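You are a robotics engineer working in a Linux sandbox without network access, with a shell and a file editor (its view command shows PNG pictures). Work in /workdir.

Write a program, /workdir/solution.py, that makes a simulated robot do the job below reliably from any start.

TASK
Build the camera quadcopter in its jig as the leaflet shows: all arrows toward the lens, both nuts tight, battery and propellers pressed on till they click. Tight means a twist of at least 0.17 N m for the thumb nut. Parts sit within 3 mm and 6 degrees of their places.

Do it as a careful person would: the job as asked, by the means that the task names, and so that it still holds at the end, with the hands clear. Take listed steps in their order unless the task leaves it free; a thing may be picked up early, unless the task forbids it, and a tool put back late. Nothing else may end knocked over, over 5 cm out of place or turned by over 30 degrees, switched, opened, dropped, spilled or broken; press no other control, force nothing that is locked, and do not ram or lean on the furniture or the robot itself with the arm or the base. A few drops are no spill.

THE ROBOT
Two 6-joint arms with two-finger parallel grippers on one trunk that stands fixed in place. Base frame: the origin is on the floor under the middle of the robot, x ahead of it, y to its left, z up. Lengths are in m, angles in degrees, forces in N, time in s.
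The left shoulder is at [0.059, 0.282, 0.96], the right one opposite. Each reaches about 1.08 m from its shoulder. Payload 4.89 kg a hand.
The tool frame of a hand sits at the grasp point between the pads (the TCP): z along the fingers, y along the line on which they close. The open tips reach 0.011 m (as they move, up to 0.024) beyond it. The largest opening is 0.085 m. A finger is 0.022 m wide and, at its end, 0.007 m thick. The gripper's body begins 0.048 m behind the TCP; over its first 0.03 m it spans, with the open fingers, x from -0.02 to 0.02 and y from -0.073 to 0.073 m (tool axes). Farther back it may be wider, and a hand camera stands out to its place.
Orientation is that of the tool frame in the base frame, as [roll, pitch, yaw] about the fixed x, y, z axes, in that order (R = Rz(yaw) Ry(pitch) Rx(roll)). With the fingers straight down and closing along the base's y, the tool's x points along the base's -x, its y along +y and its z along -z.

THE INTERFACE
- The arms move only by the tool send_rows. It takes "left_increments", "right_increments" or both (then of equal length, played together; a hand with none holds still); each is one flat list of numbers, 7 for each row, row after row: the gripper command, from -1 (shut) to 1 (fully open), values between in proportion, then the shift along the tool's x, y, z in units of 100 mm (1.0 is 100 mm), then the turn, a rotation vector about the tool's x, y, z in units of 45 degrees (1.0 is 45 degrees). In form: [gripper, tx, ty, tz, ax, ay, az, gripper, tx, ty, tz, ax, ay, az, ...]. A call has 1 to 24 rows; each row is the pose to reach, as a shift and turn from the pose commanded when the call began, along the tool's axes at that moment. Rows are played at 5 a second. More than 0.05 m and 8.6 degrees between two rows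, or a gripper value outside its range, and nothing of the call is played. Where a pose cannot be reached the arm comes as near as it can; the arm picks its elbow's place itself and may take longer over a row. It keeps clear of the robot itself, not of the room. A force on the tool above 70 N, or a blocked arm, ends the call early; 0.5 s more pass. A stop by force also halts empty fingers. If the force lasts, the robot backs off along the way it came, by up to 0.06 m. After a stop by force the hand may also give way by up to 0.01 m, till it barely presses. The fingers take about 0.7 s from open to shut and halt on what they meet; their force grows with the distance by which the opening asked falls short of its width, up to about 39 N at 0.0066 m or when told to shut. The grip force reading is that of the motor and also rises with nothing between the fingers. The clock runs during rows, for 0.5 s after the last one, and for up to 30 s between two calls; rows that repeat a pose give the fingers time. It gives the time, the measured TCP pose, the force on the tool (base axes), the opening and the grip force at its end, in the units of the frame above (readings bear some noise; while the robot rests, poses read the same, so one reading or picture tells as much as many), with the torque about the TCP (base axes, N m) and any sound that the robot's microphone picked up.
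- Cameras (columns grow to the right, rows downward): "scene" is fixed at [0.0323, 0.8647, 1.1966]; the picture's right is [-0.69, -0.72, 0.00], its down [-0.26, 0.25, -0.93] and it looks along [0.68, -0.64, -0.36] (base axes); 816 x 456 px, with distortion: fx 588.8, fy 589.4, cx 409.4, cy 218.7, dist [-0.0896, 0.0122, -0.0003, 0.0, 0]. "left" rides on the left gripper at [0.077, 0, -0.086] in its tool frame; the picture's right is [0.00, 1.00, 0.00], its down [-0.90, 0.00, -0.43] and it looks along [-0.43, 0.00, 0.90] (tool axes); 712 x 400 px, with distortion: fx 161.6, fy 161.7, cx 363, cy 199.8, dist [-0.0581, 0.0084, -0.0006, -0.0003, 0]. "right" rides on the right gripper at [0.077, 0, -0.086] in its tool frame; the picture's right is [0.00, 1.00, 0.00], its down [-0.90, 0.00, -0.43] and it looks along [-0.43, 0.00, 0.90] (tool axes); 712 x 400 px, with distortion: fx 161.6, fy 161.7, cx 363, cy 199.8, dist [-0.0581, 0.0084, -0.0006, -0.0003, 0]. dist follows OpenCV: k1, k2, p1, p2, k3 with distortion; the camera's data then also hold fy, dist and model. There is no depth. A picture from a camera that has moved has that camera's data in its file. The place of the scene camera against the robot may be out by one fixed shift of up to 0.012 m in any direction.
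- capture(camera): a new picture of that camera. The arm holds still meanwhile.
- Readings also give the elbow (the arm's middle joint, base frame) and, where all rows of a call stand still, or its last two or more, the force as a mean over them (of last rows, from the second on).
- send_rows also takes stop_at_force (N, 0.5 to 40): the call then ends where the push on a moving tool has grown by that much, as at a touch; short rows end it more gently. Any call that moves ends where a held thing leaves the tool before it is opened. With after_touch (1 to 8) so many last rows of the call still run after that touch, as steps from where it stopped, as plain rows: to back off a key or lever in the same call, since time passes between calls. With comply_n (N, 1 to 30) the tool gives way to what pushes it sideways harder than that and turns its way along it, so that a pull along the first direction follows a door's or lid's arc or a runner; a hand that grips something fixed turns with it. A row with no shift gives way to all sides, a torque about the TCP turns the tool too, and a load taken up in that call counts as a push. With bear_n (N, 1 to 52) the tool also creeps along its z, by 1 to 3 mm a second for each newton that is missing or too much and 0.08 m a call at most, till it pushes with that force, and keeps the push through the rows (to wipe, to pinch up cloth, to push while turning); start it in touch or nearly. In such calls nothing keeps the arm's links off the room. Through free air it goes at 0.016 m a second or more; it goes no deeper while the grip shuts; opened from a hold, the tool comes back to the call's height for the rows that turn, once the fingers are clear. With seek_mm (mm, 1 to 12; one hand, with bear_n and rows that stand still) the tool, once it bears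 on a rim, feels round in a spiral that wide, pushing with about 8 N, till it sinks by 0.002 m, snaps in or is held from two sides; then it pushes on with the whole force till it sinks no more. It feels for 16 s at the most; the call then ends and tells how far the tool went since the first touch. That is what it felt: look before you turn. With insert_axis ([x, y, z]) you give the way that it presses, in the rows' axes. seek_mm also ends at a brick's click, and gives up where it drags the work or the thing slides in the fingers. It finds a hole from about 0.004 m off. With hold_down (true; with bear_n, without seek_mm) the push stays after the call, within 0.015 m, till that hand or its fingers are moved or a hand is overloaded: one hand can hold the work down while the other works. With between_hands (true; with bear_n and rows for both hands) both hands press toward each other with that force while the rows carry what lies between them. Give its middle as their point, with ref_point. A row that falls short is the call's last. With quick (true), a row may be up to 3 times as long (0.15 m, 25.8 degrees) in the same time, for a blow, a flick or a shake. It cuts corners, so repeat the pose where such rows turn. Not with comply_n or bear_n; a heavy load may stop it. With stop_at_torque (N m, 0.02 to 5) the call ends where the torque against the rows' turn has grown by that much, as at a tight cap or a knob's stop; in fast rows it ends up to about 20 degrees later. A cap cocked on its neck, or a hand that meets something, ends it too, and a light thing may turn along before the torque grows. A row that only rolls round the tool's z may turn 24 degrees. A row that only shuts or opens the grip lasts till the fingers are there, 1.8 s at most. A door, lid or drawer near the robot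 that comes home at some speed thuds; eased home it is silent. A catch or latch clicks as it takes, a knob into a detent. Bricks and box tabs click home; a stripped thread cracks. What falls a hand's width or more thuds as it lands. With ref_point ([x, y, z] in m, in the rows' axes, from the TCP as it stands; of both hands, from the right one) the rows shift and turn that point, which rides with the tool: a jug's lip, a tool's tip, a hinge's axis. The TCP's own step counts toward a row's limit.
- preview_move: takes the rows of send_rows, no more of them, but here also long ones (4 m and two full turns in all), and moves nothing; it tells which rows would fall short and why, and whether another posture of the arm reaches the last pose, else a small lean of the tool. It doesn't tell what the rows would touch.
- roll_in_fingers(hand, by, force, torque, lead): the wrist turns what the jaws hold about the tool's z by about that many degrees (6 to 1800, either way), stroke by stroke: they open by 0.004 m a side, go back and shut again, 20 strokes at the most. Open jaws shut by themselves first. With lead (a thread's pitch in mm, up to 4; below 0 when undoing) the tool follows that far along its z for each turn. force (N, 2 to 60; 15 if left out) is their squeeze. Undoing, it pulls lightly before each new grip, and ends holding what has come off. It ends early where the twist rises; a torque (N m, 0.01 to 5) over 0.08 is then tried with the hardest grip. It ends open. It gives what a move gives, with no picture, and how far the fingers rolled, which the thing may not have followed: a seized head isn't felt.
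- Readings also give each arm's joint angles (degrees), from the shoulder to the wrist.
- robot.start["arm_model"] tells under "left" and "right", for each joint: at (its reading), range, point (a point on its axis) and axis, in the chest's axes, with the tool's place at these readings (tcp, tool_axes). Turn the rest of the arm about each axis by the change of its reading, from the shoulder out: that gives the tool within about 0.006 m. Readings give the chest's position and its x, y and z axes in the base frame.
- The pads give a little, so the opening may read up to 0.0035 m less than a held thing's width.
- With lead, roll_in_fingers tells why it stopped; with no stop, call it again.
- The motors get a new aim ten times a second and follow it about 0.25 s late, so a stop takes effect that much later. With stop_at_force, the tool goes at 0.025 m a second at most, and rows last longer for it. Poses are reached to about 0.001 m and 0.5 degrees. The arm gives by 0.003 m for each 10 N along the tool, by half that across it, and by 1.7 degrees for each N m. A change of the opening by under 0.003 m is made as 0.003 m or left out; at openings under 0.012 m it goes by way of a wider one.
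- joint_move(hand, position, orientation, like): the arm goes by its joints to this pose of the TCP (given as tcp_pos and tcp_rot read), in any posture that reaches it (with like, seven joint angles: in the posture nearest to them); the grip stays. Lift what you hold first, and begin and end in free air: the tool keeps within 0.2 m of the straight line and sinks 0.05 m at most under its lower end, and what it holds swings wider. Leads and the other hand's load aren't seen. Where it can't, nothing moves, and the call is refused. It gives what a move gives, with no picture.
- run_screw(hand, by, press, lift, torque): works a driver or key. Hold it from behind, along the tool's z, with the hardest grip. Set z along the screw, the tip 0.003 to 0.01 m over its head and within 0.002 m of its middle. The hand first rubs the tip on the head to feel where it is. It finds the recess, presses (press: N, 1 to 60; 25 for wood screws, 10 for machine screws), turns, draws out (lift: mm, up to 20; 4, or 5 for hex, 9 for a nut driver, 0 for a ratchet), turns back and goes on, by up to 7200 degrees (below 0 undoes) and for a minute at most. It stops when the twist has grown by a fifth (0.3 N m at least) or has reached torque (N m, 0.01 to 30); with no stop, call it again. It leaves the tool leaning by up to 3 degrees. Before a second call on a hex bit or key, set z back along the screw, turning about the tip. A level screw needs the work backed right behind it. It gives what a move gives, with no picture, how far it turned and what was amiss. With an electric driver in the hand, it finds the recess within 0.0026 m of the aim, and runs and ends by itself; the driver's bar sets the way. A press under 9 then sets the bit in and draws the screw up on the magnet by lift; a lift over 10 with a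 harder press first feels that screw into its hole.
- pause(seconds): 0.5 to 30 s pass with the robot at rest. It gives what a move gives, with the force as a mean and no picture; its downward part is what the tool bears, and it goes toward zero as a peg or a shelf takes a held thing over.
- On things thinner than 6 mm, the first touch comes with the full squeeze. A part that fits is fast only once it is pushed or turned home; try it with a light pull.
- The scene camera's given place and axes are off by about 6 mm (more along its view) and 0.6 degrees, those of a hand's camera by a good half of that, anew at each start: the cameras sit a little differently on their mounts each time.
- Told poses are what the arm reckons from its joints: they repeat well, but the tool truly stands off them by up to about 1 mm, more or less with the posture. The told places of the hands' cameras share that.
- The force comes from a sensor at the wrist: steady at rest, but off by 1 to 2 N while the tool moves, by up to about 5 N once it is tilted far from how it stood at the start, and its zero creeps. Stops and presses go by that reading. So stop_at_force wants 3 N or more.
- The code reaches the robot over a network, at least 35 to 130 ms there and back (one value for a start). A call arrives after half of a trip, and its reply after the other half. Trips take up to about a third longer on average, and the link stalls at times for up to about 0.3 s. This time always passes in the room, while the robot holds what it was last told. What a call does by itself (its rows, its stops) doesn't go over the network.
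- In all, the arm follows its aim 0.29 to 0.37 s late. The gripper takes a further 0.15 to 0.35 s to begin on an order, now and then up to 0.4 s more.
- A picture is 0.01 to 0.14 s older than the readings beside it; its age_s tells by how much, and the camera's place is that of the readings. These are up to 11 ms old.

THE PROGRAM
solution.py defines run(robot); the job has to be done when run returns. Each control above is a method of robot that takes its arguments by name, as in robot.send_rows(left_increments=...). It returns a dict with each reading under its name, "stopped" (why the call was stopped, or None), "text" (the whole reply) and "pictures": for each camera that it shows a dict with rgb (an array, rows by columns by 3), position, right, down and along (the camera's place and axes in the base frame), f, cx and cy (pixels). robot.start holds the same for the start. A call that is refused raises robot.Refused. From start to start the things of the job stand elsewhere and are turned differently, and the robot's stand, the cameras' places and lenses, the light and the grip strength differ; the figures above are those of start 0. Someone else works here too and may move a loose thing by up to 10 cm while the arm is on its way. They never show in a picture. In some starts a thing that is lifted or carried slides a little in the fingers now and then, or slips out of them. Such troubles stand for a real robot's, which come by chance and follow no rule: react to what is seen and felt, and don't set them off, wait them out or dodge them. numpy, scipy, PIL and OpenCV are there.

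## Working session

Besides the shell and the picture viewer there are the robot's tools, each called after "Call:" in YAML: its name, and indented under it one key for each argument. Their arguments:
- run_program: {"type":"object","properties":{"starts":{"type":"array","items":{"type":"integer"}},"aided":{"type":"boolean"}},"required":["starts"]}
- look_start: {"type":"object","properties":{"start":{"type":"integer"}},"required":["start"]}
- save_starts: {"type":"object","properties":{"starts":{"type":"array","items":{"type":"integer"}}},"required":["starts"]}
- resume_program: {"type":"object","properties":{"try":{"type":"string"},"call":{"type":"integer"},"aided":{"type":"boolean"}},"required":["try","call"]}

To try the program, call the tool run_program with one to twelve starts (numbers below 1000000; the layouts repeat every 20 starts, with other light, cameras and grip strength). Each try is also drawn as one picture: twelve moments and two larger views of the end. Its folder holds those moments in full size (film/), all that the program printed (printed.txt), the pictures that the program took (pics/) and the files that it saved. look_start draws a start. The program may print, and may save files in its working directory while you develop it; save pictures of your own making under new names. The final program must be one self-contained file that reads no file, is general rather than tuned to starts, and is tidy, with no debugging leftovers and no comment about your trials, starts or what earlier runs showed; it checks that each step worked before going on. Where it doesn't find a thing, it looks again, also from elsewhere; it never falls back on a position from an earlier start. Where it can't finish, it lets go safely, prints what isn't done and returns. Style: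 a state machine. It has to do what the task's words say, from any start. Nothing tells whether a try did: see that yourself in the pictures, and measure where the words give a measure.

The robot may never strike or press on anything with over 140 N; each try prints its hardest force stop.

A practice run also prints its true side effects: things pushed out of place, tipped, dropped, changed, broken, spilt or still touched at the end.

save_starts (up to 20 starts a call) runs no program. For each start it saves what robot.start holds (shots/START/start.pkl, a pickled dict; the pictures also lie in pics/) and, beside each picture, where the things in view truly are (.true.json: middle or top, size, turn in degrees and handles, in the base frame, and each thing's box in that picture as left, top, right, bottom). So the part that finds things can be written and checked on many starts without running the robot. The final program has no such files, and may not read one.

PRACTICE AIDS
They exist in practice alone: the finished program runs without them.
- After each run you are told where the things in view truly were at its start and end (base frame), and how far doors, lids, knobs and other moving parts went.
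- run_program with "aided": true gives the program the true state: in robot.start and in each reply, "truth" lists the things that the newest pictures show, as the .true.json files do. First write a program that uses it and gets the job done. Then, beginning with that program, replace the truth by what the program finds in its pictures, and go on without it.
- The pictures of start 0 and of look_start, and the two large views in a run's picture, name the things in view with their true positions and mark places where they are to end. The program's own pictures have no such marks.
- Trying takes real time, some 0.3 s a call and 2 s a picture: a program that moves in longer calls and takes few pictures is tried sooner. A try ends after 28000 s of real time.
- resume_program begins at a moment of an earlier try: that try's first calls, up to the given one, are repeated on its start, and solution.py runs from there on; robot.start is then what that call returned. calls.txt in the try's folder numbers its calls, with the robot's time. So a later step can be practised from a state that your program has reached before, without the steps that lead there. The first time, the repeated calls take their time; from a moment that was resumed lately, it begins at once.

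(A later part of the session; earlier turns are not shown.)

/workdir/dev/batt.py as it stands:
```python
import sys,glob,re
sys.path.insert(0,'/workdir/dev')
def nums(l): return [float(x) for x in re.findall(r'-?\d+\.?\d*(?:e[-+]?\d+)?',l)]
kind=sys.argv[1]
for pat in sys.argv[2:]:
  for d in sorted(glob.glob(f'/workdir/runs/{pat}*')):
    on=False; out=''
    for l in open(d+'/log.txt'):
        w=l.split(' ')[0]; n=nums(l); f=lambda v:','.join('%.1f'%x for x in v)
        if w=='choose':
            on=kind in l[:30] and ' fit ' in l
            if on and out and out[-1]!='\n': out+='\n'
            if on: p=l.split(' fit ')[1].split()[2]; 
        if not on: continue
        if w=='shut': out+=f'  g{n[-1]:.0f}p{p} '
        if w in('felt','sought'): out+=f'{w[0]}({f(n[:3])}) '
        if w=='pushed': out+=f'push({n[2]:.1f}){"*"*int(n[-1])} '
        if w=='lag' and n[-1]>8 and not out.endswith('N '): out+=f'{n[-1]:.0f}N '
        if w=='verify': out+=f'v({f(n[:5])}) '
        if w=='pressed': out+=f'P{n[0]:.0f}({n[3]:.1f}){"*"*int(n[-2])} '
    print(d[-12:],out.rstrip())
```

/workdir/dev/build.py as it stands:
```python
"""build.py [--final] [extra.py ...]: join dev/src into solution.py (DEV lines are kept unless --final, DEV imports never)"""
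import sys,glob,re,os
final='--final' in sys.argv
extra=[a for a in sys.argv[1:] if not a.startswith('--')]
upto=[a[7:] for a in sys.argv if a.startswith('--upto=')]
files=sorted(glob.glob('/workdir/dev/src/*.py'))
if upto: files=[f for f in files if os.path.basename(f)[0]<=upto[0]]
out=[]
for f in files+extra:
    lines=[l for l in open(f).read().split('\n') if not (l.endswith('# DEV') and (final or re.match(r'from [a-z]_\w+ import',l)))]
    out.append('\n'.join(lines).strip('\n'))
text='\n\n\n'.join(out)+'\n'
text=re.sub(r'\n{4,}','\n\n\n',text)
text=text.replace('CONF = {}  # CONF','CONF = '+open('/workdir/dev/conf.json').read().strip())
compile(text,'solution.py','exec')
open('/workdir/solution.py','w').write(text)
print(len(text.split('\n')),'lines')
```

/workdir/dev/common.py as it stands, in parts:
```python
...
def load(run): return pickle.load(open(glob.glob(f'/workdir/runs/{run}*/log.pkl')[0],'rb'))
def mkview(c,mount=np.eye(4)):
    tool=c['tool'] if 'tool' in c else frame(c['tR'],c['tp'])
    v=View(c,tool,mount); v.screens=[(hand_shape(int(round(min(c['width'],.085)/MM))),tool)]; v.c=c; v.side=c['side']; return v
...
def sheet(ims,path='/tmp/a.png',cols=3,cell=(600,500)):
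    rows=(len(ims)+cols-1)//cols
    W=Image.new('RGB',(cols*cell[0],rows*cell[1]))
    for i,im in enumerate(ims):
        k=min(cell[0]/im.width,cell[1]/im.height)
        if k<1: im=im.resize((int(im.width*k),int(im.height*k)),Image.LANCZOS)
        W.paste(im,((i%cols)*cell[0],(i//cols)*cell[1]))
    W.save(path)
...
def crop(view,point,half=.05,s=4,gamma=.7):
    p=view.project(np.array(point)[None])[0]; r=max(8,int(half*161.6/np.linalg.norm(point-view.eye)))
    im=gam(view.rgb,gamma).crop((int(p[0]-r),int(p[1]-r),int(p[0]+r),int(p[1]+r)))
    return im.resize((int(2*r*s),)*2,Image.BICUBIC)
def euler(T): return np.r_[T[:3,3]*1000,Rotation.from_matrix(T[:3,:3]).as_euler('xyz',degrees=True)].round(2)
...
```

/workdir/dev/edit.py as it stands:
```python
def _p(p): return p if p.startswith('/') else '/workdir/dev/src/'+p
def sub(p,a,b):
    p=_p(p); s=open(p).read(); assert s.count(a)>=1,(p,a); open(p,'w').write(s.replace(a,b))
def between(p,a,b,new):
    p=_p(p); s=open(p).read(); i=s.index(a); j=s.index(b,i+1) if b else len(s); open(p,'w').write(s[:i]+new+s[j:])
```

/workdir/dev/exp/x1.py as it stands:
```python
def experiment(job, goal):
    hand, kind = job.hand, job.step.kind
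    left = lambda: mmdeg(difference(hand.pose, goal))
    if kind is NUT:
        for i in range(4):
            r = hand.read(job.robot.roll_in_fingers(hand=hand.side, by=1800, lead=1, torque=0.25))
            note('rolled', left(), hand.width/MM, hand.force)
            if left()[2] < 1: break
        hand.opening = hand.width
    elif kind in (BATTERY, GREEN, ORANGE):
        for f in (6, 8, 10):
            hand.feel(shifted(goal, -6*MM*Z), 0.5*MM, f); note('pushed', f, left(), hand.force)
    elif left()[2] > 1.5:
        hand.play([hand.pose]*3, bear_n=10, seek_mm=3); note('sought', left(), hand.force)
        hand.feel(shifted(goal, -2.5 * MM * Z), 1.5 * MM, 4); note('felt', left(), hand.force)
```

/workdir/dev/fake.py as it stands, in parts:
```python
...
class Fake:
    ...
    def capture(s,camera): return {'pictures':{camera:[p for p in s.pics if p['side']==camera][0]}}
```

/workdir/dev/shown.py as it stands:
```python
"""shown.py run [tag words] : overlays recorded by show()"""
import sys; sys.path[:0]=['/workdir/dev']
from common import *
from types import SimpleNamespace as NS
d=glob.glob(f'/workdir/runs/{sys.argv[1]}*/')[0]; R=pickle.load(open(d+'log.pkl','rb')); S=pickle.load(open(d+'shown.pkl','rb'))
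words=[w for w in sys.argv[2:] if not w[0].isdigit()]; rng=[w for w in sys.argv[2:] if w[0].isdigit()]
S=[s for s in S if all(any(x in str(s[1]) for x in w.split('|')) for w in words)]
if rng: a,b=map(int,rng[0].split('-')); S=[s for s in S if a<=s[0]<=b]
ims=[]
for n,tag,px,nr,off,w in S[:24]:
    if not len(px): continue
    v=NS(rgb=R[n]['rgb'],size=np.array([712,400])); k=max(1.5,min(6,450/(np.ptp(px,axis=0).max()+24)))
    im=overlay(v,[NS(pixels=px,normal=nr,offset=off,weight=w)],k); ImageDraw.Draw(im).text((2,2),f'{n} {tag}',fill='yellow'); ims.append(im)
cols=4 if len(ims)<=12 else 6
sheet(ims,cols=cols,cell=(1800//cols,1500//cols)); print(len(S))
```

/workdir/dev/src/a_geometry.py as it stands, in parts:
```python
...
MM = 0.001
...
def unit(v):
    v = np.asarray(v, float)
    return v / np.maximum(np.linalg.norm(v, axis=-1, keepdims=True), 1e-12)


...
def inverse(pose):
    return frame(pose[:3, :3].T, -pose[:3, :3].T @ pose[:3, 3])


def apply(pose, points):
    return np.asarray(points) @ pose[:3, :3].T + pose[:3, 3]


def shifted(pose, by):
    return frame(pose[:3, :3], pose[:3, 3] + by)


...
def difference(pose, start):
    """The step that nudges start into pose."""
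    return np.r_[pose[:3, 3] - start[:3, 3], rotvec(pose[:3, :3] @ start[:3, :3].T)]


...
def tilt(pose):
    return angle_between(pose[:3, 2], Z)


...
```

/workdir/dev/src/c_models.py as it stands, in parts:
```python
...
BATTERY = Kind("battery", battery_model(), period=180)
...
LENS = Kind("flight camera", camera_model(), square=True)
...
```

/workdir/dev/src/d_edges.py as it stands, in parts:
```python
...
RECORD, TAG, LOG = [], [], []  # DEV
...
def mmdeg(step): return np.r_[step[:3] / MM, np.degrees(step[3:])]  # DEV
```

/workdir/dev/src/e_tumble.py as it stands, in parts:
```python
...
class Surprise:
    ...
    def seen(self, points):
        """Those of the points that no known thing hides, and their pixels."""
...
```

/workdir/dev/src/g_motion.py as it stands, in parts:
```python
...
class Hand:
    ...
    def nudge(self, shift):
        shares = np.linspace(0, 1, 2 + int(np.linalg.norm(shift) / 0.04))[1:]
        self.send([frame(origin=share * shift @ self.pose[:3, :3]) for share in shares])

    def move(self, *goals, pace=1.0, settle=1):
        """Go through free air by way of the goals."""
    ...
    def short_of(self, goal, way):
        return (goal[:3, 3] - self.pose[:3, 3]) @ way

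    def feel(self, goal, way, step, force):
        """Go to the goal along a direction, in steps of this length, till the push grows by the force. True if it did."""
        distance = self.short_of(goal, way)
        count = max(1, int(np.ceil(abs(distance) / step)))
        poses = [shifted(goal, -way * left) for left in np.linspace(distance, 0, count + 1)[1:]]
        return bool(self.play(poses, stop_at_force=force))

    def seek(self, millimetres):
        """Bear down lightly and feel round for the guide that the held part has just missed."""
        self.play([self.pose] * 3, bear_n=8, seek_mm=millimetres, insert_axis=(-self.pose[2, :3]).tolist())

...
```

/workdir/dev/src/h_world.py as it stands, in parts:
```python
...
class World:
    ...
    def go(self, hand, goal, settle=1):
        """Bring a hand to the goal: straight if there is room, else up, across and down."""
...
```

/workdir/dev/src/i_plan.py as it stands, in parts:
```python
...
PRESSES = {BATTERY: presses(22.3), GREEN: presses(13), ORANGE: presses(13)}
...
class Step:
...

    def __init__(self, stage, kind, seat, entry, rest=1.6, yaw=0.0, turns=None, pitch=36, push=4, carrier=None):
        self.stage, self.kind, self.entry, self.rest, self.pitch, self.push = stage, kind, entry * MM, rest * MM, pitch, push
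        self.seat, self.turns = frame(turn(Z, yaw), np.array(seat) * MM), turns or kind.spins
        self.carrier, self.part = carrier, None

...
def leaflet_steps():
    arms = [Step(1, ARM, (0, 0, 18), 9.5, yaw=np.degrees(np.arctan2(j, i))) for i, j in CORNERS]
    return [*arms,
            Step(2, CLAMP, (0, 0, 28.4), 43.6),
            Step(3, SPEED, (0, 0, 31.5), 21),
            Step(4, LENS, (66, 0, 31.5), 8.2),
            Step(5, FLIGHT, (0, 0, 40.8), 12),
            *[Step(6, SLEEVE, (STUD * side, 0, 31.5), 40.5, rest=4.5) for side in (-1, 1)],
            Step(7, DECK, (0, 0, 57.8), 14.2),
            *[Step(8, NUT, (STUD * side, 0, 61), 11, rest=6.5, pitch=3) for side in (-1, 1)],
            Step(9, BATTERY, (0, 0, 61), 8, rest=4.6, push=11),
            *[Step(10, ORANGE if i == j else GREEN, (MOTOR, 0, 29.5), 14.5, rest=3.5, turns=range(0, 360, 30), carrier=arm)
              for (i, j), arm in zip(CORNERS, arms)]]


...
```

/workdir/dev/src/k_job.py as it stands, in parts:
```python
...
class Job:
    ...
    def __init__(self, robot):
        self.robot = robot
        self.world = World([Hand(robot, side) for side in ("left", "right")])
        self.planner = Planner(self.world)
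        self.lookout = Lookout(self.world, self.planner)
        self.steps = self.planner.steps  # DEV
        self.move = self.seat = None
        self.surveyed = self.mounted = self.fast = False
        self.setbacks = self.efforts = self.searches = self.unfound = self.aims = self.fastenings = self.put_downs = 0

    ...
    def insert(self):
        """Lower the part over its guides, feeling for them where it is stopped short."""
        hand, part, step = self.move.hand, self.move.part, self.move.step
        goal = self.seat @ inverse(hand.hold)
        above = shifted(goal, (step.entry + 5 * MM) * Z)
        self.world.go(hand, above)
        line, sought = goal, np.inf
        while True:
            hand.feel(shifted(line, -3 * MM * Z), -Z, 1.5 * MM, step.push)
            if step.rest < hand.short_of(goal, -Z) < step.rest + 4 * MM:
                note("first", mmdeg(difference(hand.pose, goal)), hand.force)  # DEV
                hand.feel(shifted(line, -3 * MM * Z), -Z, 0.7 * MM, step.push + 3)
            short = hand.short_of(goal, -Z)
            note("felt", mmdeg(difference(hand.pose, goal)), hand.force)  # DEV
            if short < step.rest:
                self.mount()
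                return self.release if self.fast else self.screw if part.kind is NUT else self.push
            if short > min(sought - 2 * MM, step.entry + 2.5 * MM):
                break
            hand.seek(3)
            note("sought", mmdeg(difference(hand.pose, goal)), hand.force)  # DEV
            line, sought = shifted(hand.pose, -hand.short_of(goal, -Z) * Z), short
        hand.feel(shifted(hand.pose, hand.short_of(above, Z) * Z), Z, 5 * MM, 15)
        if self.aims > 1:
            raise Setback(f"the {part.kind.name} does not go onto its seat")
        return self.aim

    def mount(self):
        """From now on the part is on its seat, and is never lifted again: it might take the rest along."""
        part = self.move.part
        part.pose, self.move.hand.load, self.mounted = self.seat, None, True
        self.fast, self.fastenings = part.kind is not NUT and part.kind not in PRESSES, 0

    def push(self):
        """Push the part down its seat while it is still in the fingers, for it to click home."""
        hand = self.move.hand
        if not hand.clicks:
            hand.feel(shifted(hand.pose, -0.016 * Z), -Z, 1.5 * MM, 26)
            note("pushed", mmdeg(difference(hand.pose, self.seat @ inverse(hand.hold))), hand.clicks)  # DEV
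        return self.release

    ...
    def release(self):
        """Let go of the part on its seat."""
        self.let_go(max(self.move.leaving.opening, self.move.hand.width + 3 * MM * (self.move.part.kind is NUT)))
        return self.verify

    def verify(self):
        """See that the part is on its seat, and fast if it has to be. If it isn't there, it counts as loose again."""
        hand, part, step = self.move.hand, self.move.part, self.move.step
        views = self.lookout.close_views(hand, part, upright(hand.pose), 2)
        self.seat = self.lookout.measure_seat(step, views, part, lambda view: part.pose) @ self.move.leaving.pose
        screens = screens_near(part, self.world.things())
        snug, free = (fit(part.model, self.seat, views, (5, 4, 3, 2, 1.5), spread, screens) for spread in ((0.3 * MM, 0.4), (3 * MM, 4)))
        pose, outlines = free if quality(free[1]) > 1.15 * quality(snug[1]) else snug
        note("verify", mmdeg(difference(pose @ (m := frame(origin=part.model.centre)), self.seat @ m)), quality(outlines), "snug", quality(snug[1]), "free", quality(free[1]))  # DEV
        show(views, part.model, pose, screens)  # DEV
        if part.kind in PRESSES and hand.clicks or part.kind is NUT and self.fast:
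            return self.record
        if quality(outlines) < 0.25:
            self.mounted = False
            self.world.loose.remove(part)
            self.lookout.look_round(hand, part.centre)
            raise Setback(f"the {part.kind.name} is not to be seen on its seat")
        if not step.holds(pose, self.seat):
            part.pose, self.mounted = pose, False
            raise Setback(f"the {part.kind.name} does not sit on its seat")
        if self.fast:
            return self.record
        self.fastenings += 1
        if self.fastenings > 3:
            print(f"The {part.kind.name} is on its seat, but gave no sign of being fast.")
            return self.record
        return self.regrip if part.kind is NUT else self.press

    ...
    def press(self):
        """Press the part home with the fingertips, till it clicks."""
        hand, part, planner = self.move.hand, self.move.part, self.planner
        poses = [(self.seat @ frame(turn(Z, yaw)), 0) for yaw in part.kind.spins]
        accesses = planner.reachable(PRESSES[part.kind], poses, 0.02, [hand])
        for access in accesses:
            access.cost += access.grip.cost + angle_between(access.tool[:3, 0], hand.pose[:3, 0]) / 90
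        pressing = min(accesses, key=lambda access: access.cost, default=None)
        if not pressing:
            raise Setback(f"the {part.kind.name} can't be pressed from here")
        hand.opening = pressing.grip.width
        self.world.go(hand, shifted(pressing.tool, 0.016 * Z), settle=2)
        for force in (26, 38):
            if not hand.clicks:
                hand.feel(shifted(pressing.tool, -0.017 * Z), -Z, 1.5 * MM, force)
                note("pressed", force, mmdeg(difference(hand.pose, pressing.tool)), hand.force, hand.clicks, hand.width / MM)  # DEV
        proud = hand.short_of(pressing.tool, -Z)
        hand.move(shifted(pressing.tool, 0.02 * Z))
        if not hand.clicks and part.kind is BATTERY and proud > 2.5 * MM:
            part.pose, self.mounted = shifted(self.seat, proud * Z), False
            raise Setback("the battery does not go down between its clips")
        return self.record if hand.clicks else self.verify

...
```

```bash
cd /workdir && grep -H "^lag" runs/016*/log.txt | awk -F'[][]' '{split($6,f," "); if (f[3]>8) print substr($1,10,9), $2,"|",$6}' | uniq | head -20; python dev/batt.py prop 015 016 | cut -c1-150
```

```text
start105/   0.8  -0.6 -12.7 | -6.2 -2.8 20.8
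start105/  -0.53  -0.6  -15.76 | -4.3 -0.5 31.5
start109/  -0.2   0.1 -11.9 | -2.2 -3.1 24.1
start109/  -0.6   0.2 -13.9 | -5.7  4.2 25.9
start114/   0.4   0.  -14.4 | -5.8 -1.3 23.8
start114/   0.21  -0.29 -17.72 | -9.  -3.9 33. 
start114/   0.04  -0.61 -17.51 | -9.2 -4.2 32.9
start114/   0.08  -0.48 -17.46 | -8.6 -4.1 33.4
start114/   0.4   0.3 -14.4 | -4.9  2.8 23.1
start114/  -0.2   0.3 -13.  | -1.9 -0.7 19.6
start118/   0.8  -0.1 -13.3 | -6.4 -4.6 21.5
start118/  -0.7   0.3 -14.  | -4.6  0.1 23.2
start118/   0.    0.3 -13.3 | -6.8  2.  24.6
/015_start86   g40p0 f(-0.1,-0.1,0.6) push(-0.5)* v(0.1,0.0,0.4,1.3,1.1) 
  g40p0 f(-0.2,-0.0,0.7) push(-0.5)* v(-0.1,-0.2,-0.0,0.5,-0.6) 
  g40p0 f(0.6,0.0,1.7) push(0.6)* v(-0.1,0.1,-0.3,0.6,0.2) 
  g40p12 f(-0.2,-0.5,1.3) push(-0.1)* v(0.1,0.1,-0.5,-0.2,-0.4)
/015_start87   g39p0 f(0.1,-0.1,1.1) push(-1.1)* v(0.4,-0.0,-0.2,0.6,0.8) 
  g39p24 f(-0.1,-0.3,1.6) push(-0.1)* v(0.3,-0.0,0.5,0.4,-0.3) 
  g38p0 f(-0.3,0.7,0.9) push(-0.5)* v(-0.3,-0.1,1.0,-0.1,0.1) 
  g39p0 f(0.6,-0.2,1.3) push(-1.1) v(-0.1,0.3,1.6,-0.1,-0.1) P26(0.0)*
/015_start91   g31p0 f(0.1,-0.1,1.1) push(-0.3) v(-0.3,0.0,1.1,0.9,0.2) P26(0.4)* 
  g31p12 f(0.2,-0.2,0.5) push(-0.9)* v(-0.2,0.7,0.1,0.7,-1.2) 
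  g31p0 f(-0.1,0.3,0.9) push(-1.3) v(0.2,-0.1,0.1,0.1,0.0) 
  g32p0 f(-0.5,-0.5,1.1) push(-2.5)* v(0.1,-0.1,0.2,0.0,-0.1)
/015_start95   g32p0 f(-0.1,0.4,1.3) push(-1.3)* v(-0.1,-0.2,0.9,0.1,0.3) 
  g32p0 f(0.4,-0.2,0.7) push(-2.9)* v(0.0,-0.0,-0.2,0.4,-0.7) 
  g32p0 f(0.5,0.0,1.2) push(-1.5)* v(0.1,-0.0,0.4,-0.1,-0.2) 
  g32p0 f(0.1,0.1,0.5) push(-1.4)* v(0.1,-0.1,0.1,-0.2,0.3)
016_start105   g44p0 f(0.2,0.2,1.4) push(1.2) v(-0.0,0.1,0.2,-0.0,0.0) P26(-0.8)* 
  g44p0 f(-0.5,-0.3,1.0) push(-0.1)* v(-0.0,0.0,0.2,0.0,-0.1) 
  g44p0 f(0.2,-0.3,1.4) push(0.1)* v(-0.1,0.1,-0.0,0.0,-0.0) 
  g44p0 f(-0.2,-0.2,1.5) push(0.1)* v(-0.1,0.0,0.1,0.0,0.0)
016_start109   g31p0 f(0.1,0.6,13.1) s(0.6,-0.3,1.3) f(0.5,-0.2,1.3) push(-0.3) v(0.1,0.0,0.1,0.0,0.0) P26(0.1)* 
  g32p0 f(-0.0,-0.4,0.9) 26N push(-1.1)* v(-0.1,0.0,-0.1,-0.0,-0.1) 
  g32p0 f(0.2,0.1,1.5) push(-1.6)* v(-0.1,0.1,-0.1,0.1,-0.0) 
  g32p0 f(0.9,-0.0,0.9) push(-1.6)* v(-0.2,-0.1,0.1,0.1,0.0)
016_start114   g43p0 f(0.4,0.4,12.3) s(-1.7,-0.9,1.0) f(-1.6,-0.9,1.0) push(-0.4)* v(0.1,-0.0,0.1,-0.0,0.1) 
  g43p12 f(0.5,0.1,0.9) 23N push(-0.5)* v(-0.1,-0.2,0.2,-0.1,-0.1) 
  g43p36 f(-0.2,-0.0,2.9) 20N push(0.1)* v(-0.1,-0.0,1.1,-0.3,-0.3) 
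  g43p12 f(0.1,-0.1,1.1) push(-0.5)* v(-0.1,-0.1,0.0,0.1,0.0)
016_start118   g28p0 f(0.1,0.3,1.1) push(-0.3) v(0.3,-0.1,0.2,0.0,0.0) P26(0.2)* 
  g28p12 f(-0.3,0.0,1.5) 23N push(-0.4)* v(0.3,0.2,0.0,0.1,-0.0) 
  g28p12 f(-0.1,-0.4,12.7) s(1.8,0.3,1.3) f(1.7,0.3,1.3) 25N push(-1.3)* v(-0.3,0.1,-0.0,0.0,0.0) 
  g28p24 f(0.5,-0.6,1.1) push(-0.8)* v(0.0,-0.0,0.3,0.1,0.0)
```

```bash
cd /workdir && cat > /tmp/t5.py <<'E'
import sys; sys.path[:0]=['/workdir/dev']
from common import *
R=load('016_start114'); ims=[]
for i,c in enumerate(R):
    if c['tag'][1]=='battery' and c['tag'][0] in('aim','verify') and len(ims)<4 or c['tag'][1] and 'prop' in c['tag'][1] and c['tag'][0]=='verify' and len(ims)<8:
        im=crop(mkview(c,c['mount']),(.78,0,.806),.055,8).resize((440,440),Image.BICUBIC); ImageDraw.Draw(im).text((2,2),f"{i} {c['tag']} yaw {euler(c['tool'])[5]:.0f}",fill='yellow'); ims.append(im)
sheet(ims,cols=4,cell=(440,440))
E
python /tmp/t5.py
```

```text
(no output)
```

View /tmp/a.png

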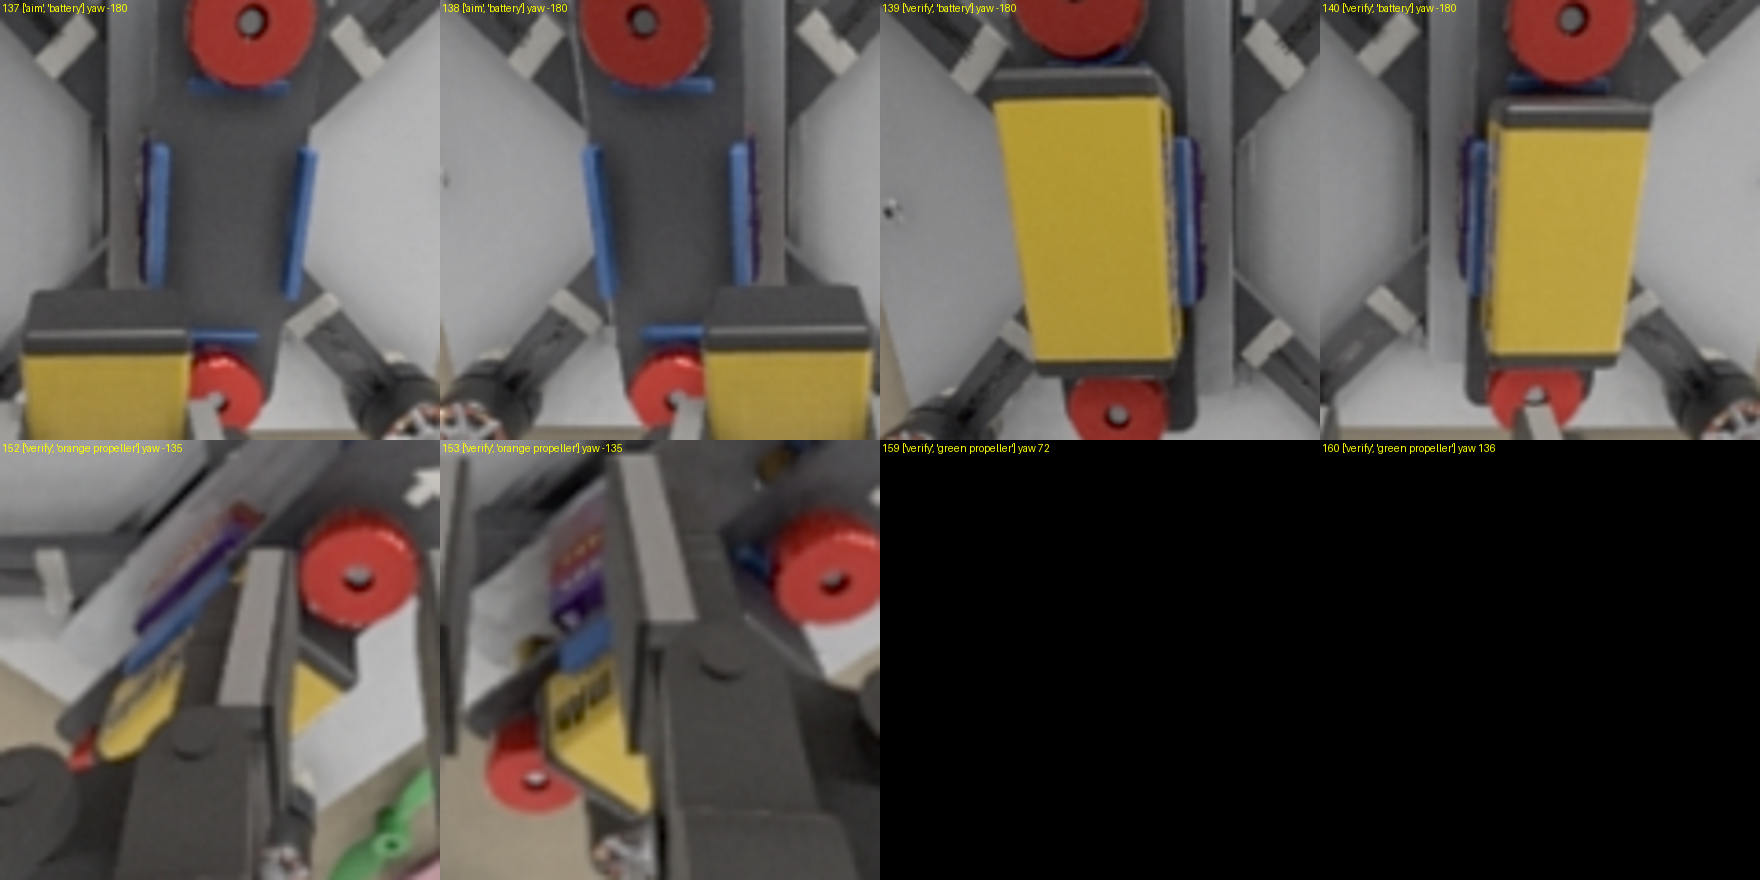

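```bash
cd /workdir && grep -n -E "CHECKPOINT|choose batt" runs/016_start114/log.txt | grep -B1 batt | head -3; cat > dev/exp/batt1.py <<'E'
def pre(job):
    def insert():
        hand, step = job.move.hand, job.move.step
        goal = job.seat @ inverse(hand.hold)
        above = shifted(goal, (step.entry + 3 * MM) * Z)
        job.world.go(hand, above)
        for dx in (2.5, 1.5, 0.7, 0, -0.7, -1.5, -2.5):
            line = shifted(goal, dx * MM * X)
            hand.move(shifted(line, (step.entry + 2 * MM) * Z)); hand.move(shifted(line, (step.entry + 2 * MM) * Z))
            out = [f'dx {dx}', mmdeg(difference(hand.pose, goal))[:3].round(1)]
            for force in (3.5, 7):
                hand.feel(shifted(line, -6 * MM * Z), -Z, 0.7 * MM, force)
                out.append(mmdeg(difference(hand.pose, goal))[:3].round(1))
            print(*out, hand.clicks)
            if hand.clicks: raise Done
            hand.feel(shifted(hand.pose, hand.short_of(above, Z) * Z), Z, 3 * MM, 8)
        line = shifted(goal, -0.5 * MM * X)
        hand.move(shifted(line, (step.entry + 2 * MM) * Z)); hand.feel(shifted(line, -6 * MM * Z), -Z, 0.7 * MM, 3.5)
        way = unit(-Z + 0.12 * unit((hand.base - hand.pose[:3, 3]) * [1, 1, 0]))
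        for k in range(9):
            hand.nudge(2 * MM * way)
            print(k, mmdeg(difference(hand.pose, goal)).round(1), hand.force, hand.reply['right_moment'], hand.clicks)
            if hand.clicks: break
        raise Done
    job.insert = insert
E
```

```text
368:CHECKPOINT 430 seated 13
369:choose battery fit right 2.36 0 [ 0.66 -0.48  0.75] [0.78 0.   0.84] tilts [0. 0. 0. 0.]
373:choose battery fit right 0.35 0 [ 0.66 -0.48  0.75] [0.78 0.   0.84] tilts [0. 0. 0. 0.]
```

```bash
cd /workdir && echo '{"stop":99,"resume":"/workdir/runs/016_start114/ck430.pkl"}' > dev/conf.json && python dev/build.py dev/exp/harness.py dev/exp/batt1.py
```

```text
2511 lines
```

Call:
resume_program:
  try: "016_start114"
  call: 430

```text
start 114: the program ran to its end; ended at 1152 s after 59 calls; force stops 0; side effects: cq pack is still touched; picture: runs/017_start114/film.png
truly, at the start (base frame, m): motor arm middle [0.686, 0.114, 0.762], turned 15.0 degrees; motor arm middle [0.642, 0.227, 0.762], turned -178.0 degrees; motor arm middle [0.92, 0.479, 0.762], turned -117.0 degrees; motor arm middle [0.633, 0.338, 0.762], turned -30.0 degrees; clamp plate middle [0.822, -0.126, 0.762], turned 73.0 degrees; speed controller middle [0.636, -0.395, 0.744], turned -121.0 degrees; flight controller middle [0.786, -0.376, 0.744], turned -144.0 degrees; flight camera middle [0.641, 0.044, 0.751], turned 82.0 degrees; spacer sleeve middle [0.623, -0.135, 0.753], turned 117.0 degrees; spacer sleeve middle [0.596, -0.082, 0.753], turned 112.0 degrees; top deck middle [0.851, -0.274, 0.758], turned -88.0 degrees; green propeller middle [0.846, 0.128, 0.746], turned 16.0 degrees; orange propeller middle [0.575, 0.137, 0.746], turned -117.0 degrees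; green propeller middle [0.758, 0.3, 0.746], turned 107.0 degrees; orange propeller middle [0.986, 0.32, 0.746], turned -161.0 degrees; thumb nut middle [0.695, -0.353, 0.747], turned 70.0 degrees
truly, at the end (base frame, m): motor arm middle [0.731, 0.049, 0.78], turned 136.0 degrees; motor arm middle [0.731, -0.049, 0.78], turned -136.0 degrees; motor arm middle [0.829, 0.049, 0.78], turned 45.0 degrees; motor arm middle [0.829, -0.049, 0.78], turned -44.0 degrees; clamp plate middle [0.769, 0.0, 0.78], turned -89.0 degrees; speed controller middle [0.781, 0.001, 0.776], turned -89.0 degrees; flight controller middle [0.781, 0.001, 0.785], turned -89.0 degrees; flight camera middle [0.71, 0.0, 0.783], turned -89.0 degrees; spacer sleeve middle [0.736, 0.001, 0.785], turned 100.0 degrees; spacer sleeve middle [0.824, 0.0, 0.784], turned 130.0 degrees; top deck middle [0.771, 0.001, 0.803], turned -90.0 degrees; green propeller middle [0.846, 0.128, 0.746], turned 16.0 degrees; orange propeller middle [0.575, 0.137, 0.746], turned -117.0 degrees; green propeller middle [0.758, 0.3, 0.746], turned 107.0 degrees; orange propeller middle [0.986, 0.32, 0.746], turned -161.0 degrees; thumb nut middle [0.824, 0.0, 0.807], turned -73.0 degrees
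dx 2.5 [ 2.6 -0.3  9.9] [2.1 0.2 3.1] [2.3 0.4 3.2] 0
dx 1.5 [ 1.4 -0.3  9.9] [ 1.5 -0.4  3.1] [ 1.3 -0.1  3.2] 0
dx 0.7 [ 0.6 -0.7  9.9] [0.7 0.1 5.9] [0.9 0.4 5.3] 0
dx 0 [-0.6  0.3 10.1] [ 0.3 -0.   6. ] [ 0.7 -0.1  5. ] 0
dx -0.7 [-0.7  0.1  9.9] [-0.5 -0.1  5.7] [-0.3 -0.1  5.1] 0
dx -1.5 [-1.2  0.4 10. ] [-1.3 -0.2  5.5] [-1.3  0.2  5.2] 0
dx -2.5 [-2.9 -0.  10.2] [-2.5 -0.6  3.5] [-1.9  0.1  3.1] 0
0 [-0.2 -0.   5.5  0.3 -0.1 -0.3] [0.7 0.8 3.6] [-0.08, 0.1, 0.01] 0
1 [-0.3 -0.   5.3  0.3 -0.3 -0.2] [1.8 1.6 4.7] [-0.04, 0.07, 0.03] 0
2 [-0.7 -0.   4.7  0.4 -0.3 -0.2] [1.2 1.7 8.3] [-0.09, 0.1, 0.03] 0
3 [-0.5  0.1  3.5  0.4 -0.3 -0.2] [ 0.8  1.2 10.5] [-0.04, 0.1, 0.03] 0
4 [-0.6 -0.   2.8  0.4 -0.4 -0.2] [ 0.2  1.3 12.8] [-0.1, 0.12, 0.03] 0
5 [-0.4 -0.2 -0.5  0.4 -0.1 -0.2] [1.1 1.5 9.6] [-0.03, 0.18, 0.03] 1
real 161 cpu 3 seated 13
```

```bash
cd /workdir && python - <<'E'
import sys; sys.path.insert(0,'/workdir/dev')
from edit import *
sub('g_motion.py','''    def seek(self''','''    def bear(self, force):
        """Push down on what the hand touches. The arm yields outward under a load, so the push leans inward."""
        way = unit(0.12 * unit((self.base - self.pose[:3, 3]) * [1, 1, 0]) - Z)
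        self.feel(shifted(self.pose, (3 + 0.5 * force) * MM * way), way, 1.5 * MM, force)

    def seek(self''')
sub('k_job.py','''            hand.feel(shifted(hand.pose, -0.016 * Z), -Z, 1.5 * MM, 26)
''','''            hand.bear(26)
''')
sub('k_job.py','''        for force in (26, 38):
            if not hand.clicks:
                hand.feel(shifted(pressing.tool, -0.017 * Z), -Z, 1.5 * MM, force)
''','''        hand.feel(shifted(pressing.tool, -3 * MM * Z), -Z, 1.5 * MM, 4)
        if part.kind is BATTERY and tilt(self.seen) > 1.5:
            # One end lies on an end stop: draw it off.
            downhill = self.seat[:3, 0] * np.sign(self.seat[:3, 0] @ self.seen[:3, 2])
            hand.nudge(1.5 * MM * downhill - MM * Z)
        for force in (26, 38):
            if not hand.clicks:
                hand.bear(force)
''')
sub('k_job.py','''        if part.kind in PRESSES and hand.clicks or''','''        self.seen = pose
        if part.kind in PRESSES and hand.clicks or''')
sub('k_job.py','self.move = self.seat = None','self.move = self.seat = self.seen = None')
sub('i_plan.py','8, rest=4.6, push=11)','8, rest=6.8)')
sub('i_plan.py',', pitch=36, push=4, carrier=None',', pitch=36, carrier=None')
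sub('i_plan.py','''self.pitch, self.push = stage, kind, entry * MM, rest * MM, pitch, push''','''self.pitch = stage, kind, entry * MM, rest * MM, pitch''')
sub('k_job.py','1.5 * MM, step.push)','1.5 * MM, 4)')
sub('k_job.py','0.7 * MM, step.push + 3)','0.7 * MM, 7)')
E
awk '/choose flight camera/{p=1} p{print} /== record/{if(p)exit}' runs/016_start105/log.txt | grep -v -E "^==|^lag|CHECK" | cut -c1-150 | tail -26; python dev/shown.py 016_start105 inspect\|take\|verify "flight camera"
```

```text
down [ 0.   -0.14  0.29 -0.    0.    0.33] [-0.4  0.2  1.4]
shut 20.0 19.6 [-0.5  0.   1.5] 43.6
hold [-0.17 -0.08 -0.05  0.   -0.   -0.05] sight [-0.43 -0.06  0.06  0.01  0.55 -0.07] 0.49
slide [-0.46  0.04  0.35 -0.    1.72 -0.01] px 0.48 [0.44 0.38 0.2  0.31 0.31 0.18 0.36 0.38 0.22]
seat [-0.13 -0.98  0.04  0.    0.    0.13] 0.62
   > 267 send_rows {'stop_at_force': 4} stopped in row 9 (right hand): F
felt [-0.15 -0.22  5.81 -0.1  -0.    0.17] [-0.2 -0.5  0.5]
   > 268 send_rows {'bear_n': 8, 'seek_mm': 3} the right tool went since the first touch: [-0.0014, -0.0013, -0.0002] | stopped in row 3 (right hand):
sought [-1.75 -1.42 -2.19  0.49 -1.3   0.07] [1.7 0.7 0.6]
felt [-1.75 -1.42 -2.29  0.49 -1.3   0.07] [0.5 0.2 2.7]
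seat [-0.25 -0.75  0.07  0.    0.    0.23] 0.45
verify [-1.61 -0.68 -2.88  0.14 -7.85 -0.03] 0.54 snug 0.21 free 0.54
SETBACK the flight camera does not sit on its seat
   > 276 pause {'seconds': 1} 
choose flight camera fit left 3.07 0 [0.71 0.1  0.78] [0.71 0.1  0.81] tilts [8. 0. 8. 0.]
remeasure flight camera 3 [0.56, 0.33, 0.46, 0.33] [ 1.12  0.3  -1.65  1.58 -1.59  0.34] 9.6
choose flight camera fit left 2.23 12 [0.71 0.1  0.78] [0.71 0.1  0.81] tilts [10.  0.  3. 12.]
down [ 0.45 -0.5   0.12 -0.12  0.34 -0.21] [ 0.3 -0.1  0.7]
shut 20.0 19.6 [0.4 0.5 1. ] 43.5
hold [ 0.09 -0.08  0.11  0.34  0.4  -1.32] sight [-0.36 -0.09  0.67  0.33  2.78 -1.35] 0.36
slide [-0.57 -0.1   0.63 -0.   -0.79 -0.01] px 0.18 [0.36 0.32 0.14 0.27 0.28 0.3  0.28 0.29 0.15]
seat [-0.48 -1.43  0.07  0.    0.    0.11] 0.58
   > 295 send_rows {'stop_at_force': 4} stopped in row 11 (left hand): F
felt [ 0.38  0.08 -0.24  0.04  0.06  0.18] [0.  1.1 1.7]
seat [ 0.32 -1.38  0.03  0.    0.    0.06] 0.55
verify [ 0.21  0.12  0.15 -0.01  0.02 -0.04] 0.53 snug 0.53 free 0.52
15
```

View /tmp/a.png

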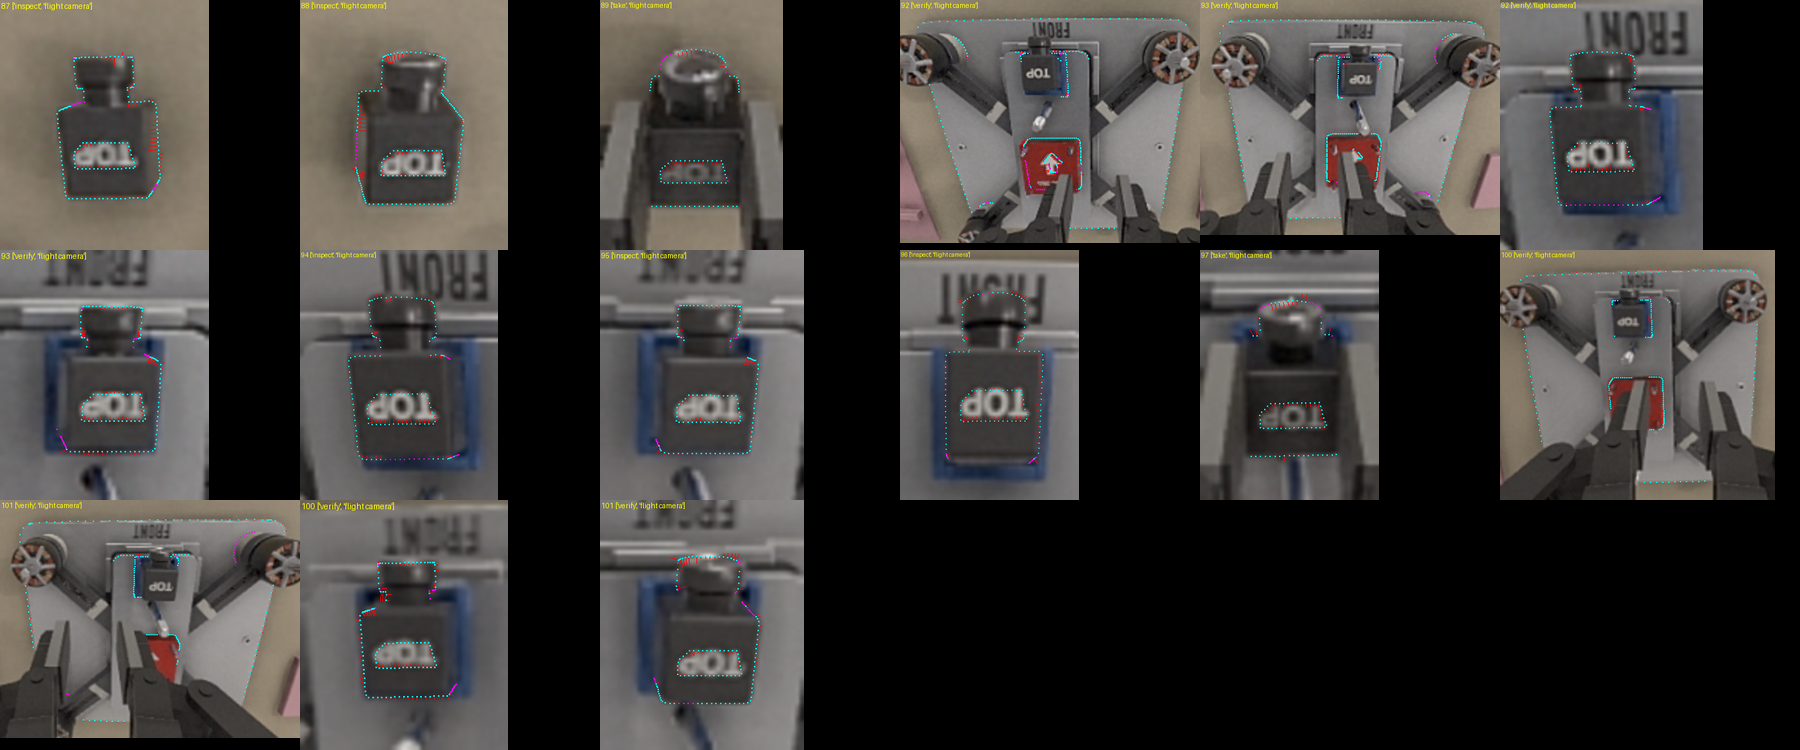

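```bash
cd /workdir && grep -E "CHECKPOINT|choose flight cam" runs/016_start105/log.txt | grep -B1 "flight cam" | head -2; cat > dev/exp/cam1.py <<'E'
def pre(job):
    def truth(label, hand):
        for cam in (hand.side,):
            r = job.robot.capture(camera=cam)
            for t in r.get('truth', []):
                if 'flight camera' in t['name']:
                    print(label, {k: v for k, v in t.items() if k not in ('name', 'box', 'picture', 'camera')}, 'belief', (apply(hand.pose @ hand.hold, LENS.model.centre) / MM).round(1) if hand.hold is not None else None, hand.force)
    def insert():
        hand, step = job.move.hand, job.move.step
        goal = job.seat @ inverse(hand.hold)
        print('seat', apply(job.seat, LENS.model.centre) / MM, 'grip', mmdeg(difference(job.move.taking.grip.tool, np.eye(4))))
        above = shifted(goal, (step.entry + 5 * MM) * Z)
        job.world.go(hand, above); truth('above', hand)
        for k in range(2):
            hand.feel(shifted(goal, -3 * MM * Z), -Z, 1.5 * MM, 4); print(mmdeg(difference(hand.pose, goal)).round(1)); truth('felt', hand)
        if hand.short_of(goal, -Z) > 1.6 * MM:
            hand.seek(3); print(mmdeg(difference(hand.pose, goal)).round(1)); truth('sought', hand)
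        job.mount(); job.release(); truth('released', hand)
        try: job.verify()
        except Setback as e: print(e)
        truth('verified', hand); print(LOG[-1])
        raise Done
    job.insert = insert
E
```

```text
CHECKPOINT 247 seated 6
choose flight camera fit right 2.37 0 [ 0.71 -0.07  0.75] [0.71 0.1  0.81] tilts [0. 0. 0. 0.]
```

```bash
cd /workdir; ls dev dev/src dev/exp; wc -l dev/src/*
```

```text
dev:
batt.py
build.py
calib0.py
colours.pkl
common.py
conf.json
detect.py
edit.py
exp
fake.py
found
jigs.pkl
jigs.py
labels.py
m_jig.py
m_jig2.py
m_jig3.py
m_parts.py
m_pins.py
mounts003.pkl
ortho.py
shape.py
shown.py
src
src_bak_0600
sum.py
t_cal.py
t_fit.py
t_plan.py
t_rum.py
t_rum_all.py
t_rum_one.py
t_turn.py
util.py
xarm.py

dev/exp:
batt1.py
cam1.py
first.py
harness.py
survey.py
x1.py
x2.py

dev/src:
a_geometry.py
b_solids.py
c_hand_shape.py
c_models.py
d_edges.py
e_search.py
e_tumble.py
f_jig.py
g_motion.py
h_world.py
i_plan.py
j_look.py
k_job.py
    85 dev/src/a_geometry.py
   221 dev/src/b_solids.py
    35 dev/src/c_hand_shape.py
   165 dev/src/c_models.py
   254 dev/src/d_edges.py
   191 dev/src/e_search.py
   154 dev/src/e_tumble.py
    67 dev/src/f_jig.py
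   181 dev/src/g_motion.py
   135 dev/src/h_world.py
   364 dev/src/i_plan.py
   282 dev/src/j_look.py
   324 dev/src/k_job.py
  2458 total
```

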